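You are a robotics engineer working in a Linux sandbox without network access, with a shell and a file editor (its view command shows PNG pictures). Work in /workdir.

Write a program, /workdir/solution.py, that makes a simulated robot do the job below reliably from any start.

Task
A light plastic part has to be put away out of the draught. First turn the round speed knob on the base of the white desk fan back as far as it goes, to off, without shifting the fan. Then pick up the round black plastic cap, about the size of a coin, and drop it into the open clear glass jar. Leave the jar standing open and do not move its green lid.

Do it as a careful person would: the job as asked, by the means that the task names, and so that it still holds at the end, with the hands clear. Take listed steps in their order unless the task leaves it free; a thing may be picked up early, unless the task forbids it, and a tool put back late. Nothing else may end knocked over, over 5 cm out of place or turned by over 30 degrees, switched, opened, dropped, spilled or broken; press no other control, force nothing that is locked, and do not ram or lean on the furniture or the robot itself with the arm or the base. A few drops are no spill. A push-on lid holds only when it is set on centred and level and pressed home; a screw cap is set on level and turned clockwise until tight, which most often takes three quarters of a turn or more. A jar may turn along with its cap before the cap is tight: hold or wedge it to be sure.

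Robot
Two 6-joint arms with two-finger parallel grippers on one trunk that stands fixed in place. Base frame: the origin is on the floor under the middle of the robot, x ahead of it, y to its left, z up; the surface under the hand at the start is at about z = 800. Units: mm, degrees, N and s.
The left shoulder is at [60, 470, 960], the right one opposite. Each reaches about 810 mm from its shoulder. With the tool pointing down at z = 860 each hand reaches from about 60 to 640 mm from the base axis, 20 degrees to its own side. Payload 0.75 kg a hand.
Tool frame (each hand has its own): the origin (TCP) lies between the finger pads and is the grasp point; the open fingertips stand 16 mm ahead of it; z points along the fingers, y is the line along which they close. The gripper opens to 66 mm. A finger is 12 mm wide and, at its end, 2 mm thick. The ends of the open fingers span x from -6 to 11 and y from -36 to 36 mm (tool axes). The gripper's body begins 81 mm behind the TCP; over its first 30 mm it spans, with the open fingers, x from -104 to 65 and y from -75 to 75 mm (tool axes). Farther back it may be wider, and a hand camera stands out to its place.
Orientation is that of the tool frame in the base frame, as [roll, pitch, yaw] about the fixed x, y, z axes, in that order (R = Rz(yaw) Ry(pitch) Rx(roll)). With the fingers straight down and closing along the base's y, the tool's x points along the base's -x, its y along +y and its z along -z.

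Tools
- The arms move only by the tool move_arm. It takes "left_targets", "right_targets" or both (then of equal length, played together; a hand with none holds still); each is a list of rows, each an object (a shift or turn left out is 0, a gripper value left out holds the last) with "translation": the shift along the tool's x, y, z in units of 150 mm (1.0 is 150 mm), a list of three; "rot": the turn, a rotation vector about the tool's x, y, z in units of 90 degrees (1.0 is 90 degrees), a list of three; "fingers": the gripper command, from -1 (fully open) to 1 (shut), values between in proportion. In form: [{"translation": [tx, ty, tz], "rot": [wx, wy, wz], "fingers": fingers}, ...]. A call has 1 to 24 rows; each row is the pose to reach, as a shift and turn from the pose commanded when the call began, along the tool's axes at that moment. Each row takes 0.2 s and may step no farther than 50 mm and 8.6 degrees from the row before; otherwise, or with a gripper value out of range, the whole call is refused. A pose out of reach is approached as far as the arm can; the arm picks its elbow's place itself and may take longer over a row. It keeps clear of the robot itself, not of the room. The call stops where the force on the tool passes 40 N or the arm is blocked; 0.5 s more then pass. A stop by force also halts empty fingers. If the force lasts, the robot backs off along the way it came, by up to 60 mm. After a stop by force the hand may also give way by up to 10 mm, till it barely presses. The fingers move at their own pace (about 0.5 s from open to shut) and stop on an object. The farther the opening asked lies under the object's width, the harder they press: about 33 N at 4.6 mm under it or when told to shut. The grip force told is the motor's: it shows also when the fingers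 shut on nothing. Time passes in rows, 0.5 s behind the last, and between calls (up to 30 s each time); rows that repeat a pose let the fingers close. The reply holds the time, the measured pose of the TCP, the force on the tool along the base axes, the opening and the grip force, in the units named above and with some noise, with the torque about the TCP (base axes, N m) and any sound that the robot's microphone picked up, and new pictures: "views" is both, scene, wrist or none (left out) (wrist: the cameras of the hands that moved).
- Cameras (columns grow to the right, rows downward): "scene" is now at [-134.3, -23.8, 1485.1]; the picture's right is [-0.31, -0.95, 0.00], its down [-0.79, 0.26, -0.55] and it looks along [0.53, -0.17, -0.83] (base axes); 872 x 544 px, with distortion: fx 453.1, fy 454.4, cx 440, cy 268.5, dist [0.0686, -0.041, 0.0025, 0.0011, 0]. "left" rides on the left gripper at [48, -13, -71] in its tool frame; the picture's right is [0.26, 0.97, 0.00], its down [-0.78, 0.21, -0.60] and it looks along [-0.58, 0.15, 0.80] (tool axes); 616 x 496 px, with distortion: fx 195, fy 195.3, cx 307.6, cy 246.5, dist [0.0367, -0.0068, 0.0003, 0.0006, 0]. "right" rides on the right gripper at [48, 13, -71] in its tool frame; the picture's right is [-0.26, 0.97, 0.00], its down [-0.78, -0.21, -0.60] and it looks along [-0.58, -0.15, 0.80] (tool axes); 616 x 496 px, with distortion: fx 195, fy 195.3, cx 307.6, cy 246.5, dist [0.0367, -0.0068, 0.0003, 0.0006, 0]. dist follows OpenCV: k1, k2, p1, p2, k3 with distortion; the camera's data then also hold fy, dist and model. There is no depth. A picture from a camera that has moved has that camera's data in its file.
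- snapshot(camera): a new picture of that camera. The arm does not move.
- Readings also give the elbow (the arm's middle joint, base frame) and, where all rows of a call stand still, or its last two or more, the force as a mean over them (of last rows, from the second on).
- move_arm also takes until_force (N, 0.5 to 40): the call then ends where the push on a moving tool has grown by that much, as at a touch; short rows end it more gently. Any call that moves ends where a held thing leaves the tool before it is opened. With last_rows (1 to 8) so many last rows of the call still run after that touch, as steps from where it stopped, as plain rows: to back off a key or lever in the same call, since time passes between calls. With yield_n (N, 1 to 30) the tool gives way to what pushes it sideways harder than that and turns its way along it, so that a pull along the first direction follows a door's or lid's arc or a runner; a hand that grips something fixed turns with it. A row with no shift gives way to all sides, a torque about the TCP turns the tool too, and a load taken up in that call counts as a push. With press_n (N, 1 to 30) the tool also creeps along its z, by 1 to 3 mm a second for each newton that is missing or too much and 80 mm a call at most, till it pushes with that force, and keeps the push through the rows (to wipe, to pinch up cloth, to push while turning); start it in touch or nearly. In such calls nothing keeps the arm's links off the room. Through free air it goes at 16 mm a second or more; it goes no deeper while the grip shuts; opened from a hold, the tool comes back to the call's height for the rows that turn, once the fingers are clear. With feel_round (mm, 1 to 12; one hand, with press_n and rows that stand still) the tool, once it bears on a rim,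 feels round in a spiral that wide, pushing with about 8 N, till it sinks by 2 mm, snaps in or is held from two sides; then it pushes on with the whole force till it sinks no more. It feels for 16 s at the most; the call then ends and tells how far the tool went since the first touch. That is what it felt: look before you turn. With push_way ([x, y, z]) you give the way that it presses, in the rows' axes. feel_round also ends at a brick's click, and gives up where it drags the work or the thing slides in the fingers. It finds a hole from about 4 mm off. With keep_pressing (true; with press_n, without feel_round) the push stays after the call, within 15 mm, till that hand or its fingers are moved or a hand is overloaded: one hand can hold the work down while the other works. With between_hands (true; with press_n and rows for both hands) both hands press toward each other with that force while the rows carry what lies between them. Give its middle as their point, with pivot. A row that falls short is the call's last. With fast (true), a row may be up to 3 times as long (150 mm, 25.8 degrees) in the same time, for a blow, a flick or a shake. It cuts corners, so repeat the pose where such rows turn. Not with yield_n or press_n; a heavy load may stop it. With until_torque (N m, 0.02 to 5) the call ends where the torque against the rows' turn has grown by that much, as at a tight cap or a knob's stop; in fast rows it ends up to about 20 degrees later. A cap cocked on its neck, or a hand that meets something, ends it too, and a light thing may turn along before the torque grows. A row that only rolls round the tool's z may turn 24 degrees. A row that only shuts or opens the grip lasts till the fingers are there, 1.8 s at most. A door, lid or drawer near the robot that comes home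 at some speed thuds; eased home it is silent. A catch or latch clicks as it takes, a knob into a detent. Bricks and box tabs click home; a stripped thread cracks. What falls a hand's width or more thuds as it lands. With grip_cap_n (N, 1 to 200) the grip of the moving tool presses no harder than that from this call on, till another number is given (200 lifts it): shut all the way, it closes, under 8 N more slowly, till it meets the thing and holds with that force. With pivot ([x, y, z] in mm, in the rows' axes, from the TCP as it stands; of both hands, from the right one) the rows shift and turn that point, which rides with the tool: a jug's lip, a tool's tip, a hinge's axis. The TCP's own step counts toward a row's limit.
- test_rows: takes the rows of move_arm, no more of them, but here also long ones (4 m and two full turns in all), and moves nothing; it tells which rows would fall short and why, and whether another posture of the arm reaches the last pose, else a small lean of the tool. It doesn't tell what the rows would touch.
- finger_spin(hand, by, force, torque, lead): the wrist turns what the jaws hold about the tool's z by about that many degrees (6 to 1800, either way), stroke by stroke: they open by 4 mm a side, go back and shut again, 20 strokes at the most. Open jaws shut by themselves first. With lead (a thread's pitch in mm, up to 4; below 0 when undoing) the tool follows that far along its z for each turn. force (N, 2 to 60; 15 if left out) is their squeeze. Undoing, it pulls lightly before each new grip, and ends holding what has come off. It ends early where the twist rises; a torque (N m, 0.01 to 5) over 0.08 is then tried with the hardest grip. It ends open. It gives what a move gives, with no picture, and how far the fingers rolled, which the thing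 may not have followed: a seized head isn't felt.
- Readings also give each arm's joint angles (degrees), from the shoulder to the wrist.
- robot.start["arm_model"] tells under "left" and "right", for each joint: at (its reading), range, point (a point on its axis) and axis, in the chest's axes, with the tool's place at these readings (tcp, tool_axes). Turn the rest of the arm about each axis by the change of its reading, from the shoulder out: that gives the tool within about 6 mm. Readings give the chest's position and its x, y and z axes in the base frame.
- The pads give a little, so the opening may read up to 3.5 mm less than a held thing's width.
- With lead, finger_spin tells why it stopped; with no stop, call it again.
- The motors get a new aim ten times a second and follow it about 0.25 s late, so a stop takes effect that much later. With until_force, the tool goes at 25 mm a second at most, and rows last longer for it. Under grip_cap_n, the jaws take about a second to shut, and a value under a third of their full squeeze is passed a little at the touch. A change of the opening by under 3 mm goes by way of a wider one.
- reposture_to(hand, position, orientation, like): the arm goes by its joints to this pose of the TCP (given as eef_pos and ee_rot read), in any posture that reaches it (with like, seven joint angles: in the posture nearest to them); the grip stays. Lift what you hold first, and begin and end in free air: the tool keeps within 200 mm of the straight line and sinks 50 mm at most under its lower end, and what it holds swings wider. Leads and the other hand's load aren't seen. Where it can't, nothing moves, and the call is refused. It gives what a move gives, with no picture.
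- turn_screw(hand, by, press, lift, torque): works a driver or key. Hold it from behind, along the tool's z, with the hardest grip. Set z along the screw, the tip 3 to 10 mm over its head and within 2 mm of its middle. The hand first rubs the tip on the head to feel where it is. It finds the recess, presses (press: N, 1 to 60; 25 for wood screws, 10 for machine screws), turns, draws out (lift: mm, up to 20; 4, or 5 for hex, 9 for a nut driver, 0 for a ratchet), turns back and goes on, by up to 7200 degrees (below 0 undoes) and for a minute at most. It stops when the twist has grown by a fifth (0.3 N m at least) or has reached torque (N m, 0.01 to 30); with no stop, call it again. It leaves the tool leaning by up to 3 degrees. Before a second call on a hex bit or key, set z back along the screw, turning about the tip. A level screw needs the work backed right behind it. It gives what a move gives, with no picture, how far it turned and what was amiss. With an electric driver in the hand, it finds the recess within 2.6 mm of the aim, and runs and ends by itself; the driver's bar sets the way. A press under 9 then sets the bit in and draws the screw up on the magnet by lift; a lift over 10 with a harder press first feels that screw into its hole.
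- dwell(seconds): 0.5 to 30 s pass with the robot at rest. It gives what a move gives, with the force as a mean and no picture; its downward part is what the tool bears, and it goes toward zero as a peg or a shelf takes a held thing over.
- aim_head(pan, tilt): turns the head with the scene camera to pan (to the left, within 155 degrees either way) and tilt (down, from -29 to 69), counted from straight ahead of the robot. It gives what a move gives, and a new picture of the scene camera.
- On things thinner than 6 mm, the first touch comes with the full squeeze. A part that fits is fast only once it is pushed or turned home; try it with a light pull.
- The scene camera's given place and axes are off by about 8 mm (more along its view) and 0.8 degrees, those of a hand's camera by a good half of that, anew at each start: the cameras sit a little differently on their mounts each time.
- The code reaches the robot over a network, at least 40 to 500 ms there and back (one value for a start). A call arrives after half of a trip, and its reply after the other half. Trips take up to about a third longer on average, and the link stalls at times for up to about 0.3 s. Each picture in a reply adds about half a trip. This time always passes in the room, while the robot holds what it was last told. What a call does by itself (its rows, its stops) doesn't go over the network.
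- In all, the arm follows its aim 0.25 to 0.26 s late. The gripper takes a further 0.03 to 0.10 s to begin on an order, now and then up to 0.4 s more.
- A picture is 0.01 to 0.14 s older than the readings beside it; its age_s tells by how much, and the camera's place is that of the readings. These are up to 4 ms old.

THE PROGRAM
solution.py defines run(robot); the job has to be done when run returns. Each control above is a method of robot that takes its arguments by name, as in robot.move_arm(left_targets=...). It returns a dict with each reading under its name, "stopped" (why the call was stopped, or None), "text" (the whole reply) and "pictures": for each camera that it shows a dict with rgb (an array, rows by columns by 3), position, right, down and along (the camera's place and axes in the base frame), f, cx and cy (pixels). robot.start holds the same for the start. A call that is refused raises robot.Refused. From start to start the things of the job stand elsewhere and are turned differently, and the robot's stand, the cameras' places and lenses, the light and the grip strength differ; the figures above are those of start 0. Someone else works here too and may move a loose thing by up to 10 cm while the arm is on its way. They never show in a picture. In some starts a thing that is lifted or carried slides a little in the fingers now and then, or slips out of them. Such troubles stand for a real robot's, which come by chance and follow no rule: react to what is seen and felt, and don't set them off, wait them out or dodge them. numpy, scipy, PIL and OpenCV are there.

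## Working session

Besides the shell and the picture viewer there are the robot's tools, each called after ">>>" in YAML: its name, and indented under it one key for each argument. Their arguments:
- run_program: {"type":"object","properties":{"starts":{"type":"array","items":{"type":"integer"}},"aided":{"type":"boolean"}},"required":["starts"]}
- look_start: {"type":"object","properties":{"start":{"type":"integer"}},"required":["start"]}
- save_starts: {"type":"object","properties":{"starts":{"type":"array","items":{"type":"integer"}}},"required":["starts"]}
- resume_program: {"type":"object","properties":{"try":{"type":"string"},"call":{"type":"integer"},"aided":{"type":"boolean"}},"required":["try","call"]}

Start 0 reads:
time: 0.0
left_eef_pos: [285.0, 57.9, 1073.1]
left_ee_rot: [179.3, -0.2, 180.0]
left_wrist_force: [-0.6, 1.0, 0.1]
left_ft_torque: [0.0, 0.03, -0.04]
left_grip_width: 66.0
left_grip_force: 0.0
left_joint angles: [61.4, 24.6, 0.0, 52.9, -0.1, 103.3, 61.4]
left_elbow: [145.9, 313.1, 1208.1]
right_eef_pos: [275.3, -222.8, 1075.1]
right_ee_rot: [-179.6, -0.5, 179.7]
right_wrist_force: [1.0, -0.3, 0.5]
right_ft_torque: [0.02, 0.0, 0.01]
right_grip_width: 66.0
right_grip_force: 0.0
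right_joint angles: [48.9, -5.6, 0.0, 93.6, 0.1, 92.6, 49.1]
right_elbow: [80.0, -447.0, 1263.9]
chest position: [-0.0, 0.1, 960.0]
chest axes: [[1.0, 0.0, 0.0], [0.0, 1.0, 0.0], [0.0, 0.0, 1.0]]
head pan, tilt: [-18.1, 56.4]
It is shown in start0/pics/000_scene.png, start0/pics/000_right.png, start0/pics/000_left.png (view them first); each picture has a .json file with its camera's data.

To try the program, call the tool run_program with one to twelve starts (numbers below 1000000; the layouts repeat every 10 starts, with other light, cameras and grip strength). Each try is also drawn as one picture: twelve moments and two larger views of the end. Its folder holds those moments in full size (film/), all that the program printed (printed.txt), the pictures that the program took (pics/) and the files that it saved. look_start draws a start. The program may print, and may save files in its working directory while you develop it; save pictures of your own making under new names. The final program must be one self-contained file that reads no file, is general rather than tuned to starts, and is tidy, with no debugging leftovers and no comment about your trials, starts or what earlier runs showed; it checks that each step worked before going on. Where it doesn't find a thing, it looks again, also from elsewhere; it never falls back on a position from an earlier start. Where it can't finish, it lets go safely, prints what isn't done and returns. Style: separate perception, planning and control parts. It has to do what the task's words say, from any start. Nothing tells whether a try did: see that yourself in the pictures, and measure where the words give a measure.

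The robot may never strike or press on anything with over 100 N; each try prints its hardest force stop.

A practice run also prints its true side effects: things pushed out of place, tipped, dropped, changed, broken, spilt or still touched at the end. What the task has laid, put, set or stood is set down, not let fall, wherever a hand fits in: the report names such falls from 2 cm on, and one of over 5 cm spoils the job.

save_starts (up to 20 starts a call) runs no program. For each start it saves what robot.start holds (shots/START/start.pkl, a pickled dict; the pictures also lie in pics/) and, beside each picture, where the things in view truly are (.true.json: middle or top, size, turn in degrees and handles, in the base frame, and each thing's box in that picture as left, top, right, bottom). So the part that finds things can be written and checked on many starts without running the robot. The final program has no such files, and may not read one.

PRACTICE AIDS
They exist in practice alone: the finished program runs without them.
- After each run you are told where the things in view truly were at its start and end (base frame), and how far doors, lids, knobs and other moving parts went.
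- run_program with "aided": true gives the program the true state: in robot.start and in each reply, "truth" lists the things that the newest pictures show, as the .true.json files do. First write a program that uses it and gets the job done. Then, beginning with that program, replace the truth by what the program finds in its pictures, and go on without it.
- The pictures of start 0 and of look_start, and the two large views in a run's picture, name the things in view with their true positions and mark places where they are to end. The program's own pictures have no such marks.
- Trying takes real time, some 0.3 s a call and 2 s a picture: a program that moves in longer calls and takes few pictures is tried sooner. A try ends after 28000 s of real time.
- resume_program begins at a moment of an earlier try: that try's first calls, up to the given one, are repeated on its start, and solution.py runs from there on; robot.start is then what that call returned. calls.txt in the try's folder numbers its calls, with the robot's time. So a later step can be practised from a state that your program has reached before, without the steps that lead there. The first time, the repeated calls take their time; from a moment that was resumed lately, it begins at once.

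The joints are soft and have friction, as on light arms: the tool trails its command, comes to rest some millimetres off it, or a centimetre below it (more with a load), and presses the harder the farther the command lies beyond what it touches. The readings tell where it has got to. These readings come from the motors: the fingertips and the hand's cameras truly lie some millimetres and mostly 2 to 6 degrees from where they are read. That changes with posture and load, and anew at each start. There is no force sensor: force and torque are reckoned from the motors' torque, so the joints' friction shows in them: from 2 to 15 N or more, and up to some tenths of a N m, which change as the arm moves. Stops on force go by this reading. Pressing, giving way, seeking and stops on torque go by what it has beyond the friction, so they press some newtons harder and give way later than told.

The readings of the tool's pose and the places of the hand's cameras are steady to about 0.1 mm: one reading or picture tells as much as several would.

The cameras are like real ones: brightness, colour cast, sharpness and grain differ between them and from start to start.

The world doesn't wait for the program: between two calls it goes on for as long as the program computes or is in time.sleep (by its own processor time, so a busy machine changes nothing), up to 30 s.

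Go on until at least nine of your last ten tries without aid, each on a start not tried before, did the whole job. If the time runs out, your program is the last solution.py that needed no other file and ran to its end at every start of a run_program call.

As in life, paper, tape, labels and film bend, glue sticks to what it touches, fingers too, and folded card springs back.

```bash
cd /workdir; ls -laR . | head -50; cat start0/pics/*.json; nproc; free -g; python3 -c "import sys,cv2,scipy,numpy;print(sys.version,cv2.__version__,scipy.__version__,numpy.__version__)"; pip list 2>/dev/null
```

```text
.:
total 16
drwxr-xr-x  4 agent agent 4096 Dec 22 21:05 .
drwxr-xr-x 22 root  root  4096 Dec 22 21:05 ..
drwxr-xr-x  2 agent agent 4096 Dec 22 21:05 pics
drwxr-xr-x  3 agent agent 4096 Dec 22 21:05 start0

./pics:
total 8
drwxr-xr-x 2 agent agent 4096 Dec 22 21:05 .
drwxr-xr-x 4 agent agent 4096 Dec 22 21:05 ..

./start0:
total 12
drwxr-xr-x 3 agent agent 4096 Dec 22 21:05 .
drwxr-xr-x 4 agent agent 4096 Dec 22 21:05 ..
drwxr-xr-x 2 agent agent 4096 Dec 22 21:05 pics

./start0/pics:
total 1552
drwxr-xr-x 2 agent agent   4096 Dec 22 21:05 .
drwxr-xr-x 3 agent agent   4096 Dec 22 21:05 ..
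-rw-r--r-- 1 agent agent    273 Jan  1  1970 000_left.json
-rw-r--r-- 1 agent agent 387454 Jan  1  1970 000_left.png
-rw-r--r-- 1 agent agent    276 Jan  1  1970 000_right.json
-rw-r--r-- 1 agent agent 442872 Jan  1  1970 000_right.png
-rw-r--r-- 1 agent agent    275 Jan  1  1970 000_scene.json
-rw-r--r-- 1 agent agent 730221 Jan  1  1970 000_scene.png
{"position": [236.9, 44.2, 1144.3], "right": [-0.2562, 0.9665, 0.0141], "down": [0.7768, 0.1971, 0.5981], "along": [0.5752, 0.1641, -0.8014], "f": 195.0, "cx": 307.6, "cy": 246.5, "fy": 195.3, "dist": [0.0367, -0.0068, 0.0003, 0.0006, 0], "model": "radial", "age_s": 0.017}{"position": [227.6, -209.0, 1146.2], "right": [0.2615, 0.9652, -0.007], "down": [0.7792, -0.2068, 0.5916], "along": [0.5696, -0.1602, -0.8062], "f": 195.0, "cx": 307.6, "cy": 246.5, "fy": 195.3, "dist": [0.0367, -0.0068, 0.0003, 0.0006, 0], "model": "radial", "age_s": 0.039}{"position": [-134.3, -23.8, 1485.1], "right": [-0.3105, -0.9506, 0.0], "down": [-0.7917, 0.2586, -0.5536], "along": [0.5262, -0.1719, -0.8328], "f": 453.1, "cx": 440.0, "cy": 268.5, "fy": 454.4, "dist": [0.0686, -0.041, 0.0025, 0.0011, 0], "model": "radial", "age_s": 0.022}2
               total        used        free      shared  buff/cache   available
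Mem:               3           0           3           0           0           3
Swap:              0           0           0
3.13.15 (main, Aug  5 2026, 12:25:43) [GCC 15.3.0] 4.12.0 1.16.1 2.3.5
```

View /workdir/start0/pics/000_scene.png

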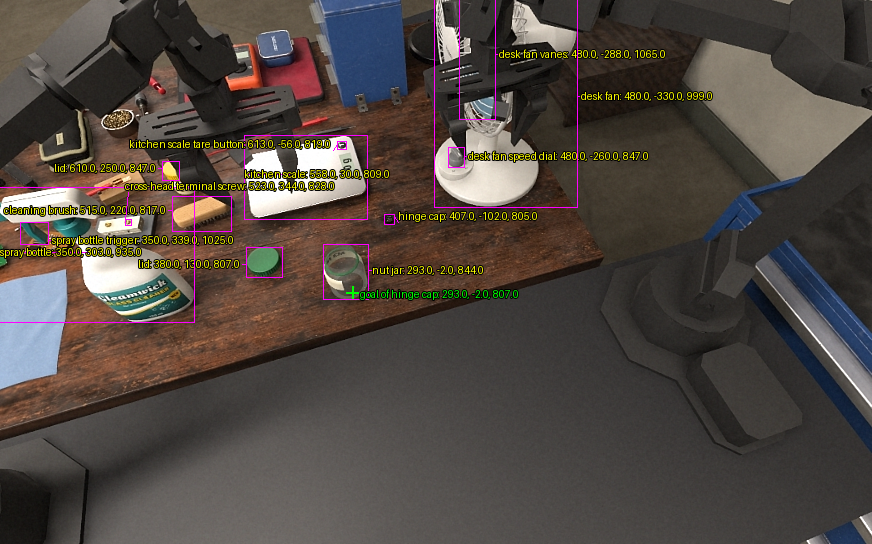

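View /workdir/start0/pics/000_right.png

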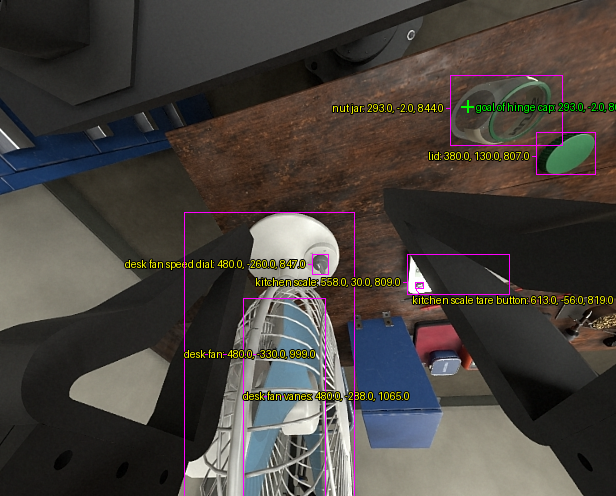

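View /workdir/start0/pics/000_left.png

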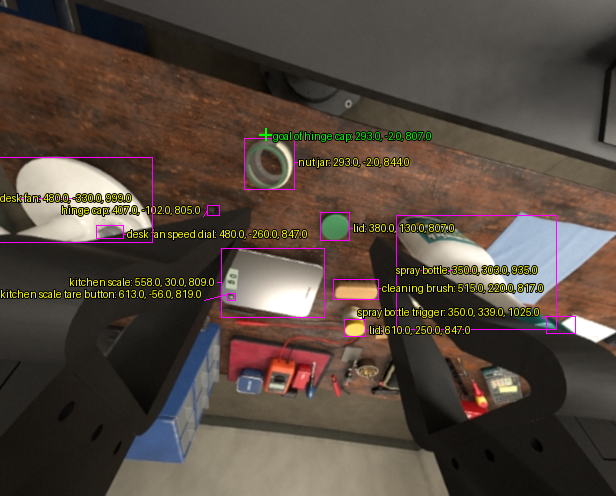

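>>> save_starts:
  starts: [0,1,2,3,4,5,6,7,8,9,10,11,12,13,14,15,16,17,18,19]

```text
shots/0: start.pkl, pics/000_scene.true.json, pics/000_right.true.json, pics/000_left.true.json
shots/1: start.pkl, pics/000_scene.true.json, pics/000_right.true.json, pics/000_left.true.json
shots/2: start.pkl, pics/000_scene.true.json, pics/000_right.true.json, pics/000_left.true.json
shots/3: start.pkl, pics/000_scene.true.json, pics/000_right.true.json, pics/000_left.true.json
shots/4: start.pkl, pics/000_scene.true.json, pics/000_right.true.json, pics/000_left.true.json
shots/5: start.pkl, pics/000_scene.true.json, pics/000_right.true.json, pics/000_left.true.json
shots/6: start.pkl, pics/000_scene.true.json, pics/000_right.true.json, pics/000_left.true.json
shots/7: start.pkl, pics/000_scene.true.json, pics/000_right.true.json, pics/000_left.true.json
shots/8: start.pkl, pics/000_scene.true.json, pics/000_right.true.json, pics/000_left.true.json
shots/9: start.pkl, pics/000_scene.true.json, pics/000_right.true.json, pics/000_left.true.json
shots/10: start.pkl, pics/000_scene.true.json, pics/000_right.true.json, pics/000_left.true.json
shots/11: start.pkl, pics/000_scene.true.json, pics/000_right.true.json, pics/000_left.true.json
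shots/12: start.pkl, pics/000_scene.true.json, pics/000_right.true.json, pics/000_left.true.json
shots/13: start.pkl, pics/000_scene.true.json, pics/000_right.true.json, pics/000_left.true.json
shots/14: start.pkl, pics/000_scene.true.json, pics/000_right.true.json, pics/000_left.true.json
shots/15: start.pkl, pics/000_scene.true.json, pics/000_right.true.json, pics/000_left.true.json
shots/16: start.pkl, pics/000_scene.true.json, pics/000_right.true.json, pics/000_left.true.json
start 17: the simulator could not run this start; take another
shots/18: start.pkl, pics/000_scene.true.json, pics/000_right.true.json, pics/000_left.true.json
shots/19: start.pkl, pics/000_scene.true.json, pics/000_right.true.json, pics/000_left.true.json
```

```bash
cd /workdir; ls shots/0 shots/0/pics; cat shots/0/pics/000_scene.true.json; python3 -c "
import pickle
d=pickle.load(open('shots/0/start.pkl','rb'))
for k,v in d.items():
    if k=='pictures':
        for c,p in v.items(): print(c,{a:(b if a!='rgb' else b.shape) for a,b in p.items()})
    else: print(k,v)
"
python3 -c "
import json,glob
for s in range(20):
    try:
        seen={}
        for c in ['scene','left','right']:
            j=json.load(open(f'shots/{s}/pics/000_{c}.true.json'))
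            for t in (j if isinstance(j,list) else j['things']): seen[t['name']+str(t.get('middle'))]=t
    except FileNotFoundError: continue
    print(s)
    for k,t in seen.items():
        if s<10 or any(w in k for w in ['fan','cap','jar']): print('   ',{a:b for a,b in t.items() if a!='box'})
"
```

```text
shots/0:
pics
start.pkl

shots/0/pics:
000_left.json
000_left.png
000_left.true.json
000_right.json
000_right.png
000_right.true.json
000_scene.json
000_scene.png
000_scene.true.json
{"time_s": 0.0, "things": [{"name": "desk fan speed dial", "centre": [480.0, -260.0, 847.0], "handles": [[480.0, -260.0, 846.0]], "moves": "turns", "axis": [0.0, 0.0, -1.0], "pivot": [480.0, -260.0, 836.0], "now": 80.0, "shut_open": [0.0, 120.0], "box": [448, 147, 464, 167]}, {"name": "hinge cap", "centre": [407.0, -102.0, 805.0], "size": [18.0, 18.0, 10.0], "yaw": 173.0, "tilt": 0, "foot_top_z": [800.0, 810.0], "box": [384, 214, 394, 224]}, {"name": "nut jar", "centre": [293.0, -2.0, 844.0], "size": [64.0, 64.0, 88.0], "yaw": 135.0, "tilt": 0, "foot_top_z": [800.0, 888.0], "box": [323, 244, 368, 299]}, {"name": "desk fan vanes", "centre": [480.0, -288.0, 1065.0], "moves": "turns", "axis": [0.0, -1.0, 0.0], "pivot": [480.0, -315.0, 1065.0], "now": 18936.6, "shut_open": [0.0, 180.0], "box": [459, -9, 495, 119]}, {"name": "desk fan", "centre": [480.0, -330.0, 999.0], "size": [268.0, 220.0, 399.0], "yaw": 180.0, "tilt": 0, "foot_top_z": [800.0, 1199.0], "handles": [[480.0, -325.0, 937.0]], "box": [434, -10, 577, 207]}, {"name": "spray bottle trigger", "centre": [350.0, 339.0, 1025.0], "handles": [[350.0, 346.0, 1020.0]], "moves": "turns", "axis": [-1.0, 0.0, 0.0], "pivot": [350.0, 335.0, 1048.0], "now": -0.0, "shut_open": [0.0, 20.0], "box": [20, 222, 48, 244]}, {"name": "lid", "centre":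 [380.0, 130.0, 807.0], "size": [54.0, 54.0, 15.0], "yaw": -90.0, "tilt": 0, "foot_top_z": [800.0, 815.0], "box": [246, 247, 282, 277]}, {"name": "spray bottle", "centre": [350.0, 303.0, 935.0], "size": [111.0, 58.0, 270.0], "yaw": -90.0, "tilt": 0, "foot_top_z": [800.0, 1070.0], "box": [-8, 187, 194, 322]}, {"name": "cleaning brush", "centre": [515.0, 220.0, 817.0], "size": [95.0, 36.0, 34.0], "yaw": -78.0, "tilt": 0, "foot_top_z": [800.0, 834.0], "box": [172, 196, 231, 231]}, {"name": "kitchen scale", "centre": [558.0, 30.0, 809.0], "size": [170.0, 220.0, 18.0], "yaw": 0.0, "tilt": 0, "foot_top_z": [800.0, 818.0], "box": [244, 135, 367, 219]}, {"name": "kitchen scale tare button", "centre": [613.0, -56.0, 819.0], "handles": [[613.0, -56.0, 821.0]], "moves": "slides", "axis": [0.0, 0.0, -1.0], "now": -0.0, "shut_open": [0.0, 2.0], "box": [337, 141, 346, 149]}, {"name": "lid", "centre": [610.0, 250.0, 847.0], "size": [48.0, 48.0, 12.0], "yaw": -120.0, "tilt": 0, "foot_top_z": [841.0, 853.0], "box": [162, 161, 179, 180]}, {"name": "cross-head terminal screw", "centre": [523.0, 344.0, 828.0], "moves": "turns", "axis": [0.0, 0.0, -1.0], "pivot": [523.0, 344.0, 830.0], "now": 0.0, "shut_open": [0.0, 340.0], "box": [125, 219, 131, 225]}]}stopped None
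text time: 0.0
left_eef_pos: [285.0, 57.9, 1073.1]
left_ee_rot: [179.3, -0.2, 180.0]
left_wrist_force: [-0.6, 1.0, 0.1]
left_ft_torque: [0.0, 0.03, -0.04]
left_grip_width: 66.0
left_grip_force: 0.0
left_joint angles: [61.4, 24.6, 0.0, 52.9, -0.1, 103.3, 61.4]
left_elbow: [145.9, 313.1, 1208.1]
right_eef_pos: [275.3, -222.8, 1075.1]
right_ee_rot: [-179.6, -0.5, 179.7]
right_wrist_force: [1.0, -0.3, 0.5]
right_ft_torque: [0.02, 0.0, 0.01]
right_grip_width: 66.0
right_grip_force: 0.0
right_joint angles: [48.9, -5.6, 0.0, 93.6, 0.1, 92.6, 49.1]
right_elbow: [80.0, -447.0, 1263.9]
chest position: [-0.0, 0.1, 960.0]
chest axes: [[1.0, 0.0, 0.0], [0.0, 1.0, 0.0], [0.0, 0.0, 1.0]]
head pan, tilt: [-18.1, 56.4]
time 0.0
left_eef_pos [285.0, 57.9, 1073.1]
left_ee_rot [179.3, -0.2, 180.0]
left_wrist_force [-0.6, 1.0, 0.1]
left_ft_torque [0.0, 0.03, -0.04]
left_grip_width 66.0
left_grip_force 0.0
left_joint angles [61.4, 24.6, 0.0, 52.9, -0.1, 103.3, 61.4]
left_elbow [145.9, 313.1, 1208.1]
right_eef_pos [275.3, -222.8, 1075.1]
right_ee_rot [-179.6, -0.5, 179.7]
right_wrist_force [1.0, -0.3, 0.5]
right_ft_torque [0.02, 0.0, 0.01]
right_grip_width 66.0
right_grip_force 0.0
right_joint angles [48.9, -5.6, 0.0, 93.6, 0.1, 92.6, 49.1]
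right_elbow [80.0, -447.0, 1263.9]
chest position [-0.0, 0.1, 960.0]
chest axes [[1.0, 0.0, 0.0], [0.0, 1.0, 0.0], [0.0, 0.0, 1.0]]
head pan, tilt [-18.1, 56.4]
scene {'position': array([-134.3,  -23.8, 1485.1]), 'right': array([-0.3105, -0.9506,  0.    ]), 'down': array([-0.7917,  0.2586, -0.5536]), 'along': array([ 0.5262, -0.1719, -0.8328]), 'f': 453.1, 'cx': 440.0, 'cy': 268.5, 'fy': 454.4, 'dist': array([ 0.0686, -0.041 ,  0.0025,  0.0011,  0.    ]), 'model': 'radial', 'age_s': 0.022, 'rgb': (544, 872, 3)}
right {'position': array([ 227.6, -209. , 1146.2]), 'right': array([ 0.2615,  0.9652, -0.007 ]), 'down': array([ 0.7792, -0.2068,  0.5916]), 'along': array([ 0.5696, -0.1602, -0.8062]), 'f': 195.0, 'cx': 307.6, 'cy': 246.5, 'fy': 195.3, 'dist': array([ 0.0367, -0.0068,  0.0003,  0.0006,  0.    ]), 'model': 'radial', 'age_s': 0.039, 'rgb': (496, 616, 3)}
left {'position': array([ 236.9,   44.2, 1144.3]), 'right': array([-0.2562,  0.9665,  0.0141]), 'down': array([0.7768, 0.1971, 0.5981]), 'along': array([ 0.5752,  0.1641, -0.8014]), 'f': 195.0, 'cx': 307.6, 'cy': 246.5, 'fy': 195.3, 'dist': array([ 0.0367, -0.0068,  0.0003,  0.0006,  0.    ]), 'model': 'radial', 'age_s': 0.017, 'rgb': (496, 616, 3)}
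arm_model {'left': {'at': [61.44, 24.59, 0.0, 52.88, -0.14, 103.26, 61.36], 'range': [[-175.0, 175.0], [-104.0, 70.0], [0.0, 0.0], [2.0, 178.0], [-175.0, 175.0], [-105.0, 126.0], [-175.0, 175.0]], 'point': [[60.0, 470.0, -48.1], [60.0, 470.0, 0.0], [60.0, 470.0, 0.0], [145.6, 312.8, 248.0], [238.9, 141.3, 291.4], [285.6, 55.5, 313.1], [285.1, 56.8, 208.3]], 'axis': [[0.0, 0.0, -1.0], [0.8784, 0.478, 0.0], [0.0, 0.0, 0.0], [0.8784, 0.478, 0.0], [-0.4666, 0.8575, -0.2169], [0.8781, 0.4785, 0.0024], [0.004, -0.0124, 0.9999]], 'slides': [False, False, False, False, False, False, False], 'tcp': [284.8, 58.0, 113.3], 'tool_axes': [[-1.0, 0.0001, 0.0032], [0.0001, 0.9999, 0.0124], [-0.0032, 0.0124, -0.9999]]}, 'right': {'at': [48.86, -5.59, 0.0, 93.61, 0.15, 92.65, 49.14], 'range': [[-175.0, 175.0], [-104.0, 70.0], [0.0, 0.0], [2.0, 178.0], [-175.0, 175.0], [-105.0, 126.0], [-175.0, 175.0]], 'point': [[60.0, -470.0, -48.0], [60.0, -470.0, 0.0], [60.0, -470.0, 0.0], [79.8, -447.4, 304.4], [211.3, -296.8, 311.3], [277.0, -221.6, 314.7], [276.0, -222.3, 210.0]], 'axis': [[0.0, 0.0, 1.0], [-0.7531, 0.6579, 0.0], [0.0, 0.0, 0.0], [-0.7531, 0.6579, 0.0], [0.6575, 0.7527, 0.0346], [-0.7532, 0.6578, 0.0026], [-0.0096, -0.0071, -0.9999]], 'slides': [False, False, False, False, False, False, False], 'tcp': [275.2, -223.0, 115.0], 'tool_axes': [[-0.9999, 0.0056, 0.0088], [0.0055, 1.0, -0.0071], [-0.0088, -0.0071, -0.9999]]}}
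0
    {'name': 'desk fan speed dial', 'centre': [480.0, -260.0, 847.0], 'handles': [[480.0, -260.0, 846.0]], 'moves': 'turns', 'axis': [0.0, 0.0, -1.0], 'pivot': [480.0, -260.0, 836.0], 'now': 80.0, 'shut_open': [0.0, 120.0]}
    {'name': 'hinge cap', 'centre': [407.0, -102.0, 805.0], 'size': [18.0, 18.0, 10.0], 'yaw': 173.0, 'tilt': 0, 'foot_top_z': [800.0, 810.0]}
    {'name': 'nut jar', 'centre': [293.0, -2.0, 844.0], 'size': [64.0, 64.0, 88.0], 'yaw': 135.0, 'tilt': 0, 'foot_top_z': [800.0, 888.0]}
    {'name': 'desk fan vanes', 'centre': [480.0, -288.0, 1065.0], 'moves': 'turns', 'axis': [0.0, -1.0, 0.0], 'pivot': [480.0, -315.0, 1065.0], 'now': 18936.6, 'shut_open': [0.0, 180.0]}
    {'name': 'desk fan', 'centre': [480.0, -330.0, 999.0], 'size': [268.0, 220.0, 399.0], 'yaw': 180.0, 'tilt': 0, 'foot_top_z': [800.0, 1199.0], 'handles': [[480.0, -325.0, 937.0]]}
    {'name': 'spray bottle trigger', 'centre': [350.0, 339.0, 1025.0], 'handles': [[350.0, 346.0, 1020.0]], 'moves': 'turns', 'axis': [-1.0, 0.0, 0.0], 'pivot': [350.0, 335.0, 1048.0], 'now': -0.0, 'shut_open': [0.0, 20.0]}
    {'name': 'lid', 'centre': [610.0, 250.0, 847.0], 'size': [48.0, 48.0, 12.0], 'yaw': -120.0, 'tilt': 0, 'foot_top_z': [841.0, 853.0]}
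    {'name': 'spray bottle', 'centre': [350.0, 303.0, 935.0], 'size': [111.0, 58.0, 270.0], 'yaw': -90.0, 'tilt': 0, 'foot_top_z': [800.0, 1070.0]}
    {'name': 'cleaning brush', 'centre': [515.0, 220.0, 817.0], 'size': [95.0, 36.0, 34.0], 'yaw': -78.0, 'tilt': 0, 'foot_top_z': [800.0, 834.0]}
    {'name': 'kitchen scale', 'centre': [558.0, 30.0, 809.0], 'size': [170.0, 220.0, 18.0], 'yaw': 0.0, 'tilt': 0, 'foot_top_z': [800.0, 818.0]}
    {'name': 'kitchen scale tare button', 'centre': [613.0, -56.0, 819.0], 'handles': [[613.0, -56.0, 821.0]], 'moves': 'slides', 'axis': [0.0, 0.0, -1.0], 'now': -0.0, 'shut_open': [0.0, 2.0]}
    {'name': 'cross-head terminal screw', 'centre': [523.0, 344.0, 828.0], 'moves': 'turns', 'axis': [0.0, 0.0, -1.0], 'pivot': [523.0, 344.0, 830.0], 'now': 0.0, 'shut_open': [0.0, 340.0]}
1
    {'name': 'desk fan speed dial', 'centre': [480.0, -210.0, 847.0], 'handles': [[480.0, -210.0, 846.0]], 'moves': 'turns', 'axis': [0.0, 0.0, -1.0], 'pivot': [480.0, -210.0, 836.0], 'now': 80.0, 'shut_open': [0.0, 120.0]}
    {'name': 'hinge cap', 'centre': [434.0, -59.0, 805.0], 'size': [18.0, 18.0, 10.0], 'yaw': 25.0, 'tilt': 0, 'foot_top_z': [800.0, 810.0]}
    {'name': 'nut jar', 'centre': [371.0, 10.0, 844.0], 'size': [64.0, 64.0, 88.0], 'yaw': -56.0, 'tilt': 0, 'foot_top_z': [800.0, 888.0]}
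    {'name': 'desk fan vanes', 'centre': [480.0, -238.0, 1065.0], 'moves': 'turns', 'axis': [0.0, -1.0, 0.0], 'pivot': [480.0, -265.0, 1065.0], 'now': 18329.6, 'shut_open': [0.0, 180.0]}
    {'name': 'lid', 'centre': [380.0, 180.0, 807.0], 'size': [54.0, 54.0, 15.0], 'yaw': -90.0, 'tilt': 0, 'foot_top_z': [800.0, 815.0]}
    {'name': 'desk fan', 'centre': [480.0, -280.0, 999.0], 'size': [268.0, 220.0, 399.0], 'yaw': 180.0, 'tilt': 0, 'foot_top_z': [800.0, 1199.0], 'handles': [[480.0, -275.0, 937.0]]}
    {'name': 'spray bottle trigger', 'centre': [350.0, 389.0, 1025.0], 'handles': [[350.0, 396.0, 1020.0]], 'moves': 'turns', 'axis': [-1.0, 0.0, 0.0], 'pivot': [350.0, 385.0, 1048.0], 'now': -0.0, 'shut_open': [0.0, 20.0]}
    {'name': 'spray bottle', 'centre': [350.0, 352.0, 935.0], 'size': [111.0, 58.0, 270.0], 'yaw': -90.0, 'tilt': 0, 'foot_top_z': [800.0, 1070.0]}
    {'name': 'kitchen scale', 'centre': [558.0, 80.0, 809.0], 'size': [170.0, 220.0, 18.0], 'yaw': 0.0, 'tilt': 0, 'foot_top_z': [800.0, 818.0]}
    {'name': 'cleaning brush', 'centre': [515.0, 270.0, 817.0], 'size': [95.0, 36.0, 34.0], 'yaw': -78.0, 'tilt': 0, 'foot_top_z': [800.0, 834.0]}
    {'name': 'kitchen scale tare button', 'centre': [613.0, -6.0, 819.0], 'handles': [[613.0, -6.0, 821.0]], 'moves': 'slides', 'axis': [0.0, 0.0, -1.0], 'now': -0.0, 'shut_open': [0.0, 2.0]}
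2
    {'name': 'desk fan speed dial', 'centre': [480.0, -260.0, 847.0], 'handles': [[480.0, -260.0, 846.0]], 'moves': 'turns', 'axis': [0.0, 0.0, -1.0], 'pivot': [480.0, -260.0, 836.0], 'now': 80.0, 'shut_open': [0.0, 120.0]}
    {'name': 'hinge cap', 'centre': [409.0, -166.0, 805.0], 'size': [18.0, 18.0, 10.0], 'yaw': 172.0, 'tilt': 0, 'foot_top_z': [800.0, 810.0]}
    {'name': 'nut jar', 'centre': [346.0, -53.0, 844.0], 'size': [64.0, 64.0, 88.0], 'yaw': -64.0, 'tilt': 0, 'foot_top_z': [800.0, 888.0]}
    {'name': 'desk fan vanes', 'centre': [480.0, -288.0, 1065.0], 'moves': 'turns', 'axis': [0.0, -1.0, 0.0], 'pivot': [480.0, -315.0, 1065.0], 'now': 19290.7, 'shut_open': [0.0, 180.0]}
    {'name': 'desk fan', 'centre': [480.0, -330.0, 999.0], 'size': [268.0, 220.0, 399.0], 'yaw': 180.0, 'tilt': 0, 'foot_top_z': [800.0, 1199.0], 'handles': [[480.0, -325.0, 937.0]]}
    {'name': 'lid', 'centre': [610.0, 250.0, 847.0], 'size': [48.0, 48.0, 12.0], 'yaw': -120.0, 'tilt': 0, 'foot_top_z': [841.0, 853.0]}
    {'name': 'spray bottle trigger', 'centre': [350.0, 339.0, 1025.0], 'handles': [[350.0, 346.0, 1020.0]], 'moves': 'turns', 'axis': [-1.0, 0.0, 0.0], 'pivot': [350.0, 335.0, 1048.0], 'now': -0.0, 'shut_open': [0.0, 20.0]}
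    {'name': 'spray bottle', 'centre': [350.0, 303.0, 935.0], 'size': [111.0, 58.0, 270.0], 'yaw': -90.0, 'tilt': 0, 'foot_top_z': [800.0, 1070.0]}
    {'name': 'kitchen scale', 'centre': [558.0, 30.0, 809.0], 'size': [170.0, 220.0, 18.0], 'yaw': 0.0, 'tilt': 0, 'foot_top_z': [800.0, 818.0]}
    {'name': 'cleaning brush', 'centre': [515.0, 220.0, 817.0], 'size': [95.0, 36.0, 34.0], 'yaw': -78.0, 'tilt': 0, 'foot_top_z': [800.0, 834.0]}
    {'name': 'kitchen scale tare button', 'centre': [613.0, -56.0, 819.0], 'handles': [[613.0, -56.0, 821.0]], 'moves': 'slides', 'axis': [0.0, 0.0, -1.0], 'now': -0.0, 'shut_open': [0.0, 2.0]}
3
    {'name': 'desk fan speed dial', 'centre': [480.0, -210.0, 847.0], 'handles': [[480.0, -210.0, 846.0]], 'moves': 'turns', 'axis': [0.0, 0.0, -1.0], 'pivot': [480.0, -210.0, 836.0], 'now': 80.0, 'shut_open': [0.0, 120.0]}
    {'name': 'hinge cap', 'centre': [416.0, -7.0, 805.0], 'size': [18.0, 18.0, 10.0], 'yaw': -62.0, 'tilt': 0, 'foot_top_z': [800.0, 810.0]}
    {'name': 'nut jar', 'centre': [302.0, -29.0, 844.0], 'size': [64.0, 64.0, 88.0], 'yaw': -161.0, 'tilt': 0, 'foot_top_z': [800.0, 888.0]}
    {'name': 'desk fan vanes', 'centre': [480.0, -238.0, 1065.0], 'moves': 'turns', 'axis': [0.0, -1.0, 0.0], 'pivot': [480.0, -265.0, 1065.0], 'now': 19391.9, 'shut_open': [0.0, 180.0]}
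    {'name': 'desk fan', 'centre': [480.0, -280.0, 999.0], 'size': [268.0, 220.0, 399.0], 'yaw': 180.0, 'tilt': 0, 'foot_top_z': [800.0, 1199.0], 'handles': [[480.0, -275.0, 937.0]]}
    {'name': 'lid', 'centre': [380.0, 180.0, 807.0], 'size': [54.0, 54.0, 15.0], 'yaw': -90.0, 'tilt': 0, 'foot_top_z': [800.0, 815.0]}
    {'name': 'spray bottle trigger', 'centre': [350.0, 389.0, 1025.0], 'handles': [[350.0, 396.0, 1020.0]], 'moves': 'turns', 'axis': [-1.0, 0.0, 0.0], 'pivot': [350.0, 385.0, 1048.0], 'now': -0.0, 'shut_open': [0.0, 20.0]}
    {'name': 'spray bottle', 'centre': [350.0, 352.0, 935.0], 'size': [111.0, 58.0, 270.0], 'yaw': -90.0, 'tilt': 0, 'foot_top_z': [800.0, 1070.0]}
    {'name': 'kitchen scale', 'centre': [558.0, 80.0, 809.0], 'size': [170.0, 220.0, 18.0], 'yaw': 0.0, 'tilt': 0, 'foot_top_z': [800.0, 818.0]}
    {'name': 'cleaning brush', 'centre': [515.0, 270.0, 817.0], 'size': [95.0, 36.0, 34.0], 'yaw': -78.0, 'tilt': 0, 'foot_top_z': [800.0, 834.0]}
    {'name': 'kitchen scale tare button', 'centre': [613.0, -6.0, 819.0], 'handles': [[613.0, -6.0, 821.0]], 'moves': 'slides', 'axis': [0.0, 0.0, -1.0], 'now': -0.0, 'shut_open': [0.0, 2.0]}
4
    {'name': 'desk fan speed dial', 'centre': [480.0, -260.0, 847.0], 'handles': [[480.0, -260.0, 846.0]], 'moves': 'turns', 'axis': [0.0, 0.0, -1.0], 'pivot': [480.0, -260.0, 836.0], 'now': 80.0, 'shut_open': [0.0, 120.0]}
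    {'name': 'hinge cap', 'centre': [340.0, -132.0, 805.0], 'size': [18.0, 18.0, 10.0], 'yaw': -63.0, 'tilt': 0, 'foot_top_z': [800.0, 810.0]}
    {'name': 'nut jar', 'centre': [386.0, -43.0, 844.0], 'size': [64.0, 64.0, 88.0], 'yaw': 146.0, 'tilt': 0, 'foot_top_z': [800.0, 888.0]}
    {'name': 'spray bottle trigger', 'centre': [350.0, 339.0, 1025.0], 'handles': [[350.0, 346.0, 1020.0]], 'moves': 'turns', 'axis': [-1.0, 0.0, 0.0], 'pivot': [350.0, 335.0, 1048.0], 'now': -0.0, 'shut_open': [0.0, 20.0]}
< truncated lines 114-154 >
...'foot_top_z': [800.0, 810.0]}
    {'name': 'nut jar', 'centre': [397.0, 79.0, 844.0], 'size': [64.0, 64.0, 88.0], 'yaw': 9.0, 'tilt': 0, 'foot_top_z': [800.0, 888.0]}
    {'name': 'desk fan vanes', 'centre': [530.0, -238.0, 1065.0], 'moves': 'turns', 'axis': [0.0, -1.0, 0.0], 'pivot': [530.0, -265.0, 1065.0], 'now': 18076.6, 'shut_open': [0.0, 180.0]}
    {'name': 'desk fan', 'centre': [530.0, -280.0, 999.0], 'size': [268.0, 220.0, 399.0], 'yaw': 180.0, 'tilt': 0, 'foot_top_z': [800.0, 1199.0], 'handles': [[530.0, -275.0, 937.0]]}
    {'name': 'spray bottle trigger', 'centre': [400.0, 389.0, 1025.0], 'handles': [[400.0, 396.0, 1020.0]], 'moves': 'turns', 'axis': [-1.0, 0.0, 0.0], 'pivot': [400.0, 385.0, 1048.0], 'now': -0.0, 'shut_open': [0.0, 20.0]}
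    {'name': 'lid', 'centre': [430.0, 180.0, 807.0], 'size': [54.0, 54.0, 15.0], 'yaw': -90.0, 'tilt': 0, 'foot_top_z': [800.0, 815.0]}
    {'name': 'spray bottle', 'centre': [400.0, 353.0, 935.0], 'size': [111.0, 58.0, 270.0], 'yaw': -90.0, 'tilt': 0, 'foot_top_z': [800.0, 1070.0]}
    {'name': 'cleaning brush', 'centre': [565.0, 270.0, 817.0], 'size': [95.0, 36.0, 34.0], 'yaw': -78.0, 'tilt': 0, 'foot_top_z': [800.0, 834.0]}
    {'name': 'kitchen scale', 'centre': [608.0, 80.0, 809.0], 'size': [170.0, 220.0, 18.0], 'yaw': 0.0, 'tilt': 0, 'foot_top_z': [800.0, 818.0]}
    {'name': 'spares drawer', 'centre': [473.0, 180.0, 680.0], 'handles': [[272.0, 180.0, 688.0]], 'moves': 'slides', 'axis': [-1.0, 0.0, 0.0], 'now': 0.0, 'shut_open': [0.0, 300.0]}
8
    {'name': 'desk fan speed dial', 'centre': [530.0, -260.0, 847.0], 'handles': [[530.0, -260.0, 846.0]], 'moves': 'turns', 'axis': [0.0, 0.0, -1.0], 'pivot': [530.0, -260.0, 836.0], 'now': 80.0, 'shut_open': [0.0, 120.0]}
    {'name': 'hinge cap', 'centre': [420.0, -185.0, 805.0], 'size': [18.0, 18.0, 10.0], 'yaw': 138.0, 'tilt': 0, 'foot_top_z': [800.0, 810.0]}
    {'name': 'nut jar', 'centre': [391.0, -92.0, 844.0], 'size': [64.0, 64.0, 88.0], 'yaw': -59.0, 'tilt': 0, 'foot_top_z': [800.0, 888.0]}
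    {'name': 'spray bottle trigger', 'centre': [400.0, 339.0, 1025.0], 'handles': [[400.0, 346.0, 1020.0]], 'moves': 'turns', 'axis': [-1.0, 0.0, 0.0], 'pivot': [400.0, 335.0, 1048.0], 'now': -0.0, 'shut_open': [0.0, 20.0]}
    {'name': 'desk fan vanes', 'centre': [530.0, -288.0, 1065.0], 'moves': 'turns', 'axis': [0.0, -1.0, 0.0], 'pivot': [530.0, -315.0, 1065.0], 'now': 17570.7, 'shut_open': [0.0, 180.0]}
    {'name': 'spray bottle', 'centre': [400.0, 302.0, 935.0], 'size': [111.0, 58.0, 270.0], 'yaw': -90.0, 'tilt': 0, 'foot_top_z': [800.0, 1070.0]}
    {'name': 'desk fan', 'centre': [530.0, -330.0, 999.0], 'size': [268.0, 220.0, 399.0], 'yaw': 180.0, 'tilt': 0, 'foot_top_z': [800.0, 1199.0], 'handles': [[530.0, -325.0, 937.0]]}
    {'name': 'cleaning rag', 'centre': [423.0, 548.0, 801.0], 'corners': [[523.0, 455.0, 801.0], [515.0, 652.0, 801.0], [316.0, 645.0, 801.0], [324.0, 447.0, 801.0]], 'top_z': 802.0, 'own_corners': [[316.0, 645.0, 801.0], [324.0, 447.0, 801.0], [523.0, 455.0, 801.0], [515.0, 652.0, 801.0]], 'lies_open': 1.0}
    {'name': 'slotted terminal screw', 'centre': [577.0, 376.0, 828.0], 'moves': 'turns', 'axis': [0.0, 0.0, -1.0], 'pivot': [577.0, 376.0, 830.0], 'now': 0.0, 'shut_open': [0.0, 340.0]}
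    {'name': 'radio board', 'centre': [585.0, 485.0, 809.0], 'size': [70.0, 50.0, 19.0], 'yaw': -114.0, 'tilt': 0, 'foot_top_z': [800.0, 819.0]}
    {'name': 'terminal block', 'centre': [575.0, 360.0, 813.0], 'size': [100.0, 70.0, 26.0], 'yaw': -97.0, 'tilt': 0, 'foot_top_z': [800.0, 826.0]}
    {'name': 'lamp driver board', 'centre': [575.0, 590.0, 809.0], 'size': [70.0, 50.0, 19.0], 'yaw': -71.0, 'tilt': 0, 'foot_top_z': [800.0, 819.0]}
    {'name': 'stripped cable end', 'centre': [682.0, 393.0, 820.0], 'size': [66.0, 8.0, 8.0], 'yaw': -70.0, 'tilt': 0, 'foot_top_z': [816.0, 824.0]}
    {'name': 'cleaning brush', 'centre': [565.0, 220.0, 817.0], 'size': [95.0, 36.0, 34.0], 'yaw': -78.0, 'tilt': 0, 'foot_top_z': [800.0, 834.0]}
    {'name': 'lid', 'centre': [660.0, 250.0, 847.0], 'size': [48.0, 48.0, 12.0], 'yaw': -120.0, 'tilt': 0, 'foot_top_z': [841.0, 853.0]}
    {'name': 'cable lug block', 'centre': [690.0, 370.0, 812.0], 'size': [80.0, 50.0, 24.0], 'yaw': -70.0, 'tilt': 0, 'foot_top_z': [800.0, 823.0]}
9
    {'name': 'desk fan speed dial', 'centre': [480.0, -260.0, 847.0], 'handles': [[480.0, -260.0, 846.0]], 'moves': 'turns', 'axis': [0.0, 0.0, -1.0], 'pivot': [480.0, -260.0, 836.0], 'now': 80.0, 'shut_open': [0.0, 120.0]}
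    {'name': 'hinge cap', 'centre': [321.0, -117.0, 805.0], 'size': [18.0, 18.0, 10.0], 'yaw': 118.0, 'tilt': 0, 'foot_top_z': [800.0, 810.0]}
    {'name': 'nut jar', 'centre': [370.0, -11.0, 844.0], 'size': [64.0, 64.0, 88.0], 'yaw': -163.0, 'tilt': 0, 'foot_top_z': [800.0, 888.0]}
    {'name': 'spray bottle trigger', 'centre': [350.0, 339.0, 1025.0], 'handles': [[350.0, 346.0, 1020.0]], 'moves': 'turns', 'axis': [-1.0, 0.0, 0.0], 'pivot': [350.0, 335.0, 1048.0], 'now': -0.0, 'shut_open': [0.0, 20.0]}
    {'name': 'desk fan vanes', 'centre': [480.0, -288.0, 1065.0], 'moves': 'turns', 'axis': [0.0, -1.0, 0.0], 'pivot': [480.0, -315.0, 1065.0], 'now': 17140.7, 'shut_open': [0.0, 180.0]}
    {'name': 'spray bottle', 'centre': [350.0, 302.0, 935.0], 'size': [111.0, 58.0, 270.0], 'yaw': -90.0, 'tilt': 0, 'foot_top_z': [800.0, 1070.0]}
    {'name': 'cleaning rag', 'centre': [373.0, 548.0, 801.0], 'corners': [[473.0, 455.0, 801.0], [465.0, 652.0, 801.0], [266.0, 645.0, 801.0], [274.0, 447.0, 801.0]], 'top_z': 802.0, 'own_corners': [[266.0, 645.0, 801.0], [274.0, 447.0, 801.0], [473.0, 455.0, 801.0], [465.0, 652.0, 801.0]], 'lies_open': 1.0}
    {'name': 'radio board', 'centre': [535.0, 485.0, 809.0], 'size': [70.0, 50.0, 19.0], 'yaw': -114.0, 'tilt': 0, 'foot_top_z': [800.0, 819.0]}
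    {'name': 'terminal block', 'centre': [525.0, 360.0, 813.0], 'size': [100.0, 70.0, 26.0], 'yaw': -97.0, 'tilt': 0, 'foot_top_z': [800.0, 826.0]}
    {'name': 'lamp driver board', 'centre': [525.0, 590.0, 809.0], 'size': [70.0, 50.0, 19.0], 'yaw': -71.0, 'tilt': 0, 'foot_top_z': [800.0, 819.0]}
    {'name': 'sooted glass fuse', 'centre': [596.0, 542.0, 803.0], 'size': [20.0, 5.0, 5.0], 'yaw': -55.0, 'tilt': 0, 'foot_top_z': [800.0, 805.0]}
    {'name': 'stripped cable end', 'centre': [632.0, 393.0, 820.0], 'size': [66.0, 8.0, 8.0], 'yaw': -70.0, 'tilt': 0, 'foot_top_z': [816.0, 824.0]}
    {'name': 'desk fan', 'centre': [480.0, -330.0, 999.0], 'size': [268.0, 220.0, 399.0], 'yaw': 180.0, 'tilt': 0, 'foot_top_z': [800.0, 1199.0], 'handles': [[480.0, -325.0, 937.0]]}
    {'name': 'cable lug block', 'centre': [640.0, 370.0, 812.0], 'size': [80.0, 50.0, 24.0], 'yaw': -70.0, 'tilt': 0, 'foot_top_z': [800.0, 823.0]}
    {'name': 'cleaning brush', 'centre': [515.0, 220.0, 817.0], 'size': [95.0, 36.0, 34.0], 'yaw': -78.0, 'tilt': 0, 'foot_top_z': [800.0, 834.0]}
    {'name': 'lid', 'centre': [610.0, 250.0, 847.0], 'size': [48.0, 48.0, 12.0], 'yaw': -120.0, 'tilt': 0, 'foot_top_z': [841.0, 853.0]}
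10
    {'name': 'desk fan speed dial', 'centre': [480.0, -260.0, 847.0], 'handles': [[480.0, -260.0, 846.0]], 'moves': 'turns', 'axis': [0.0, 0.0, -1.0], 'pivot': [480.0, -260.0, 836.0], 'now': 80.0, 'shut_open': [0.0, 120.0]}
    {'name': 'hinge cap', 'centre': [407.0, -102.0, 805.0], 'size': [18.0, 18.0, 10.0], 'yaw': 173.0, 'tilt': 0, 'foot_top_z': [800.0, 810.0]}
    {'name': 'nut jar', 'centre': [293.0, -2.0, 844.0], 'size': [64.0, 64.0, 88.0], 'yaw': 135.0, 'tilt': 0, 'foot_top_z': [800.0, 888.0]}
    {'name': 'desk fan vanes', 'centre': [480.0, -288.0, 1065.0], 'moves': 'turns', 'axis': [0.0, -1.0, 0.0], 'pivot': [480.0, -315.0, 1065.0], 'now': 18886.0, 'shut_open': [0.0, 180.0]}
    {'name': 'desk fan', 'centre': [480.0, -330.0, 999.0], 'size': [268.0, 220.0, 399.0], 'yaw': 180.0, 'tilt': 0, 'foot_top_z': [800.0, 1199.0], 'handles': [[480.0, -325.0, 937.0]]}
11
    {'name': 'desk fan speed dial', 'centre': [480.0, -210.0, 847.0], 'handles': [[480.0, -210.0, 846.0]], 'moves': 'turns', 'axis': [0.0, 0.0, -1.0], 'pivot': [480.0, -210.0, 836.0], 'now': 80.0, 'shut_open': [0.0, 120.0]}
    {'name': 'hinge cap', 'centre': [434.0, -59.0, 805.0], 'size': [18.0, 18.0, 10.0], 'yaw': 25.0, 'tilt': 0, 'foot_top_z': [800.0, 810.0]}
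    {'name': 'nut jar', 'centre': [371.0, 10.0, 844.0], 'size': [64.0, 64.0, 88.0], 'yaw': -56.0, 'tilt': 0, 'foot_top_z': [800.0, 888.0]}
    {'name': 'desk fan vanes', 'centre': [480.0, -238.0, 1065.0], 'moves': 'turns', 'axis': [0.0, -1.0, 0.0], 'pivot': [480.0, -265.0, 1065.0], 'now': 18456.0, 'shut_open': [0.0, 180.0]}
    {'name': 'desk fan', 'centre': [480.0, -280.0, 999.0], 'size': [268.0, 220.0, 399.0], 'yaw': 180.0, 'tilt': 0, 'foot_top_z': [800.0, 1199.0], 'handles': [[480.0, -275.0, 937.0]]}
12
    {'name': 'desk fan speed dial', 'centre': [480.0, -260.0, 847.0], 'handles': [[480.0, -260.0, 846.0]], 'moves': 'turns', 'axis': [0.0, 0.0, -1.0], 'pivot': [480.0, -260.0, 836.0], 'now': 80.0, 'shut_open': [0.0, 120.0]}
    {'name': 'hinge cap', 'centre': [409.0, -166.0, 805.0], 'size': [18.0, 18.0, 10.0], 'yaw': 172.0, 'tilt': 0, 'foot_top_z': [800.0, 810.0]}
    {'name': 'nut jar', 'centre': [346.0, -53.0, 844.0], 'size': [64.0, 64.0, 88.0], 'yaw': -65.0, 'tilt': 0, 'foot_top_z': [800.0, 888.0]}
    {'name': 'desk fan vanes', 'centre': [480.0, -288.0, 1065.0], 'moves': 'turns', 'axis': [0.0, -1.0, 0.0], 'pivot': [480.0, -315.0, 1065.0], 'now': 17469.6, 'shut_open': [0.0, 180.0]}
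    {'name': 'desk fan', 'centre': [480.0, -330.0, 999.0], 'size': [268.0, 220.0, 399.0], 'yaw': 180.0, 'tilt': 0, 'foot_top_z': [800.0, 1199.0], 'handles': [[480.0, -325.0, 937.0]]}
13
    {'name': 'desk fan speed dial', 'centre': [480.0, -210.0, 847.0], 'handles': [[480.0, -210.0, 846.0]], 'moves': 'turns', 'axis': [0.0, 0.0, -1.0], 'pivot': [480.0, -210.0, 836.0], 'now': 80.0, 'shut_open': [0.0, 120.0]}
    {'name': 'hinge cap', 'centre': [416.0, -7.0, 805.0], 'size': [18.0, 18.0, 10.0], 'yaw': -62.0, 'tilt': 0, 'foot_top_z': [800.0, 810.0]}
    {'name': 'nut jar', 'centre': [302.0, -29.0, 844.0], 'size': [64.0, 64.0, 88.0], 'yaw': -161.0, 'tilt': 0, 'foot_top_z': [800.0, 888.0]}
    {'name': 'desk fan vanes', 'centre': [480.0, -238.0, 1065.0], 'moves': 'turns', 'axis': [0.0, -1.0, 0.0], 'pivot': [480.0, -265.0, 1065.0], 'now': 18101.9, 'shut_open': [0.0, 180.0]}
    {'name': 'desk fan', 'centre': [480.0, -280.0, 999.0], 'size': [268.0, 220.0, 399.0], 'yaw': 180.0, 'tilt': 0, 'foot_top_z': [800.0, 1199.0], 'handles': [[480.0, -275.0, 937.0]]}
14
    {'name': 'desk fan speed dial', 'centre': [480.0, -260.0, 847.0], 'handles': [[480.0, -260.0, 846.0]], 'moves': 'turns', 'axis': [0.0, 0.0, -1.0], 'pivot': [480.0, -260.0, 836.0], 'now': 80.0, 'shut_open': [0.0, 120.0]}
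    {'name': 'hinge cap', 'centre': [340.0, -132.0, 805.0], 'size': [18.0, 18.0, 10.0], 'yaw': -63.0, 'tilt': 0, 'foot_top_z': [800.0, 810.0]}
    {'name': 'nut jar', 'centre': [386.0, -43.0, 844.0], 'size': [64.0, 64.0, 88.0], 'yaw': 146.0, 'tilt': 0, 'foot_top_z': [800.0, 888.0]}
    {'name': 'desk fan vanes', 'centre': [480.0, -288.0, 1065.0], 'moves': 'turns', 'axis': [0.0, -1.0, 0.0], 'pivot': [480.0, -315.0, 1065.0], 'now': 17343.1, 'shut_open': [0.0, 180.0]}
    {'name': 'desk fan', 'centre': [480.0, -330.0, 999.0], 'size': [268.0, 220.0, 399.0], 'yaw': 180.0, 'tilt': 0, 'foot_top_z': [800.0, 1199.0], 'handles': [[480.0, -325.0, 937.0]]}
15
    {'name': 'desk fan speed dial', 'centre': [530.0, -310.0, 847.0], 'handles': [[530.0, -310.0, 846.0]], 'moves': 'turns', 'axis': [0.0, 0.0, -1.0], 'pivot': [530.0, -310.0, 836.0], 'now': 80.0, 'shut_open': [0.0, 120.0]}
    {'name': 'hinge cap', 'centre': [342.0, -127.0, 805.0], 'size': [18.0, 18.0, 10.0], 'yaw': -144.0, 'tilt': 0, 'foot_top_z': [800.0, 810.0]}
    {'name': 'nut jar', 'centre': [433.0, -111.0, 844.0], 'size': [64.0, 64.0, 88.0], 'yaw': -69.0, 'tilt': 0, 'foot_top_z': [800.0, 888.0]}
    {'name': 'desk fan vanes', 'centre': [530.0, -338.0, 1065.0], 'moves': 'turns', 'axis': [0.0, -1.0, 0.0], 'pivot': [530.0, -365.0, 1065.0], 'now': 17469.6, 'shut_open': [0.0, 180.0]}
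    {'name': 'desk fan', 'centre': [530.0, -380.0, 999.0], 'size': [268.0, 220.0, 399.0], 'yaw': 180.0, 'tilt': 0, 'foot_top_z': [800.0, 1199.0], 'handles': [[530.0, -375.0, 937.0]]}
16
    {'name': 'desk fan speed dial', 'centre': [480.0, -210.0, 847.0], 'handles': [[480.0, -210.0, 846.0]], 'moves': 'turns', 'axis': [0.0, 0.0, -1.0], 'pivot': [480.0, -210.0, 836.0], 'now': 80.0, 'shut_open': [0.0, 120.0]}
    {'name': 'hinge cap', 'centre': [382.0, -45.0, 805.0], 'size': [18.0, 18.0, 10.0], 'yaw': 116.0, 'tilt': 0, 'foot_top_z': [800.0, 810.0]}
    {'name': 'nut jar', 'centre': [313.0, -39.0, 844.0], 'size': [64.0, 64.0, 88.0], 'yaw': -121.0, 'tilt': 0, 'foot_top_z': [800.0, 888.0]}
    {'name': 'desk fan vanes', 'centre': [480.0, -238.0, 1065.0], 'moves': 'turns', 'axis': [0.0, -1.0, 0.0], 'pivot': [480.0, -265.0, 1065.0], 'now': 19164.3, 'shut_open': [0.0, 180.0]}
    {'name': 'desk fan', 'centre': [480.0, -280.0, 999.0], 'size': [268.0, 220.0, 399.0], 'yaw': 180.0, 'tilt': 0, 'foot_top_z': [800.0, 1199.0], 'handles': [[480.0, -275.0, 937.0]]}
18
    {'name': 'desk fan speed dial', 'centre': [530.0, -260.0, 847.0], 'handles': [[530.0, -260.0, 846.0]], 'moves': 'turns', 'axis': [0.0, 0.0, -1.0], 'pivot': [530.0, -260.0, 836.0], 'now': 80.0, 'shut_open': [0.0, 120.0]}
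    {'name': 'hinge cap', 'centre': [420.0, -185.0, 805.0], 'size': [18.0, 18.0, 10.0], 'yaw': 138.0, 'tilt': 0, 'foot_top_z': [800.0, 810.0]}
    {'name': 'nut jar', 'centre': [391.0, -92.0, 844.0], 'size': [64.0, 64.0, 88.0], 'yaw': -59.0, 'tilt': 0, 'foot_top_z': [800.0, 888.0]}
    {'name': 'desk fan vanes', 'centre': [530.0, -288.0, 1065.0], 'moves': 'turns', 'axis': [0.0, -1.0, 0.0], 'pivot': [530.0, -315.0, 1065.0], 'now': 18835.4, 'shut_open': [0.0, 180.0]}
    {'name': 'desk fan', 'centre': [530.0, -330.0, 999.0], 'size': [268.0, 220.0, 399.0], 'yaw': 180.0, 'tilt': 0, 'foot_top_z': [800.0, 1199.0], 'handles': [[530.0, -325.0, 937.0]]}
19
    {'name': 'desk fan speed dial', 'centre': [480.0, -260.0, 847.0], 'handles': [[480.0, -260.0, 846.0]], 'moves': 'turns', 'axis': [0.0, 0.0, -1.0], 'pivot': [480.0, -260.0, 836.0], 'now': 80.0, 'shut_open': [0.0, 120.0]}
    {'name': 'hinge cap', 'centre': [321.0, -117.0, 805.0], 'size': [18.0, 18.0, 10.0], 'yaw': 118.0, 'tilt': 0, 'foot_top_z': [800.0, 810.0]}
    {'name': 'nut jar', 'centre': [370.0, -11.0, 844.0], 'size': [64.0, 64.0, 88.0], 'yaw': -163.0, 'tilt': 0, 'foot_top_z': [800.0, 888.0]}
    {'name': 'desk fan vanes', 'centre': [480.0, -288.0, 1065.0], 'moves': 'turns', 'axis': [0.0, -1.0, 0.0], 'pivot': [480.0, -315.0, 1065.0], 'now': 19088.4, 'shut_open': [0.0, 180.0]}
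    {'name': 'desk fan', 'centre': [480.0, -330.0, 999.0], 'size': [268.0, 220.0, 399.0], 'yaw': 180.0, 'tilt': 0, 'foot_top_z': [800.0, 1199.0], 'handles': [[480.0, -325.0, 937.0]]}
```

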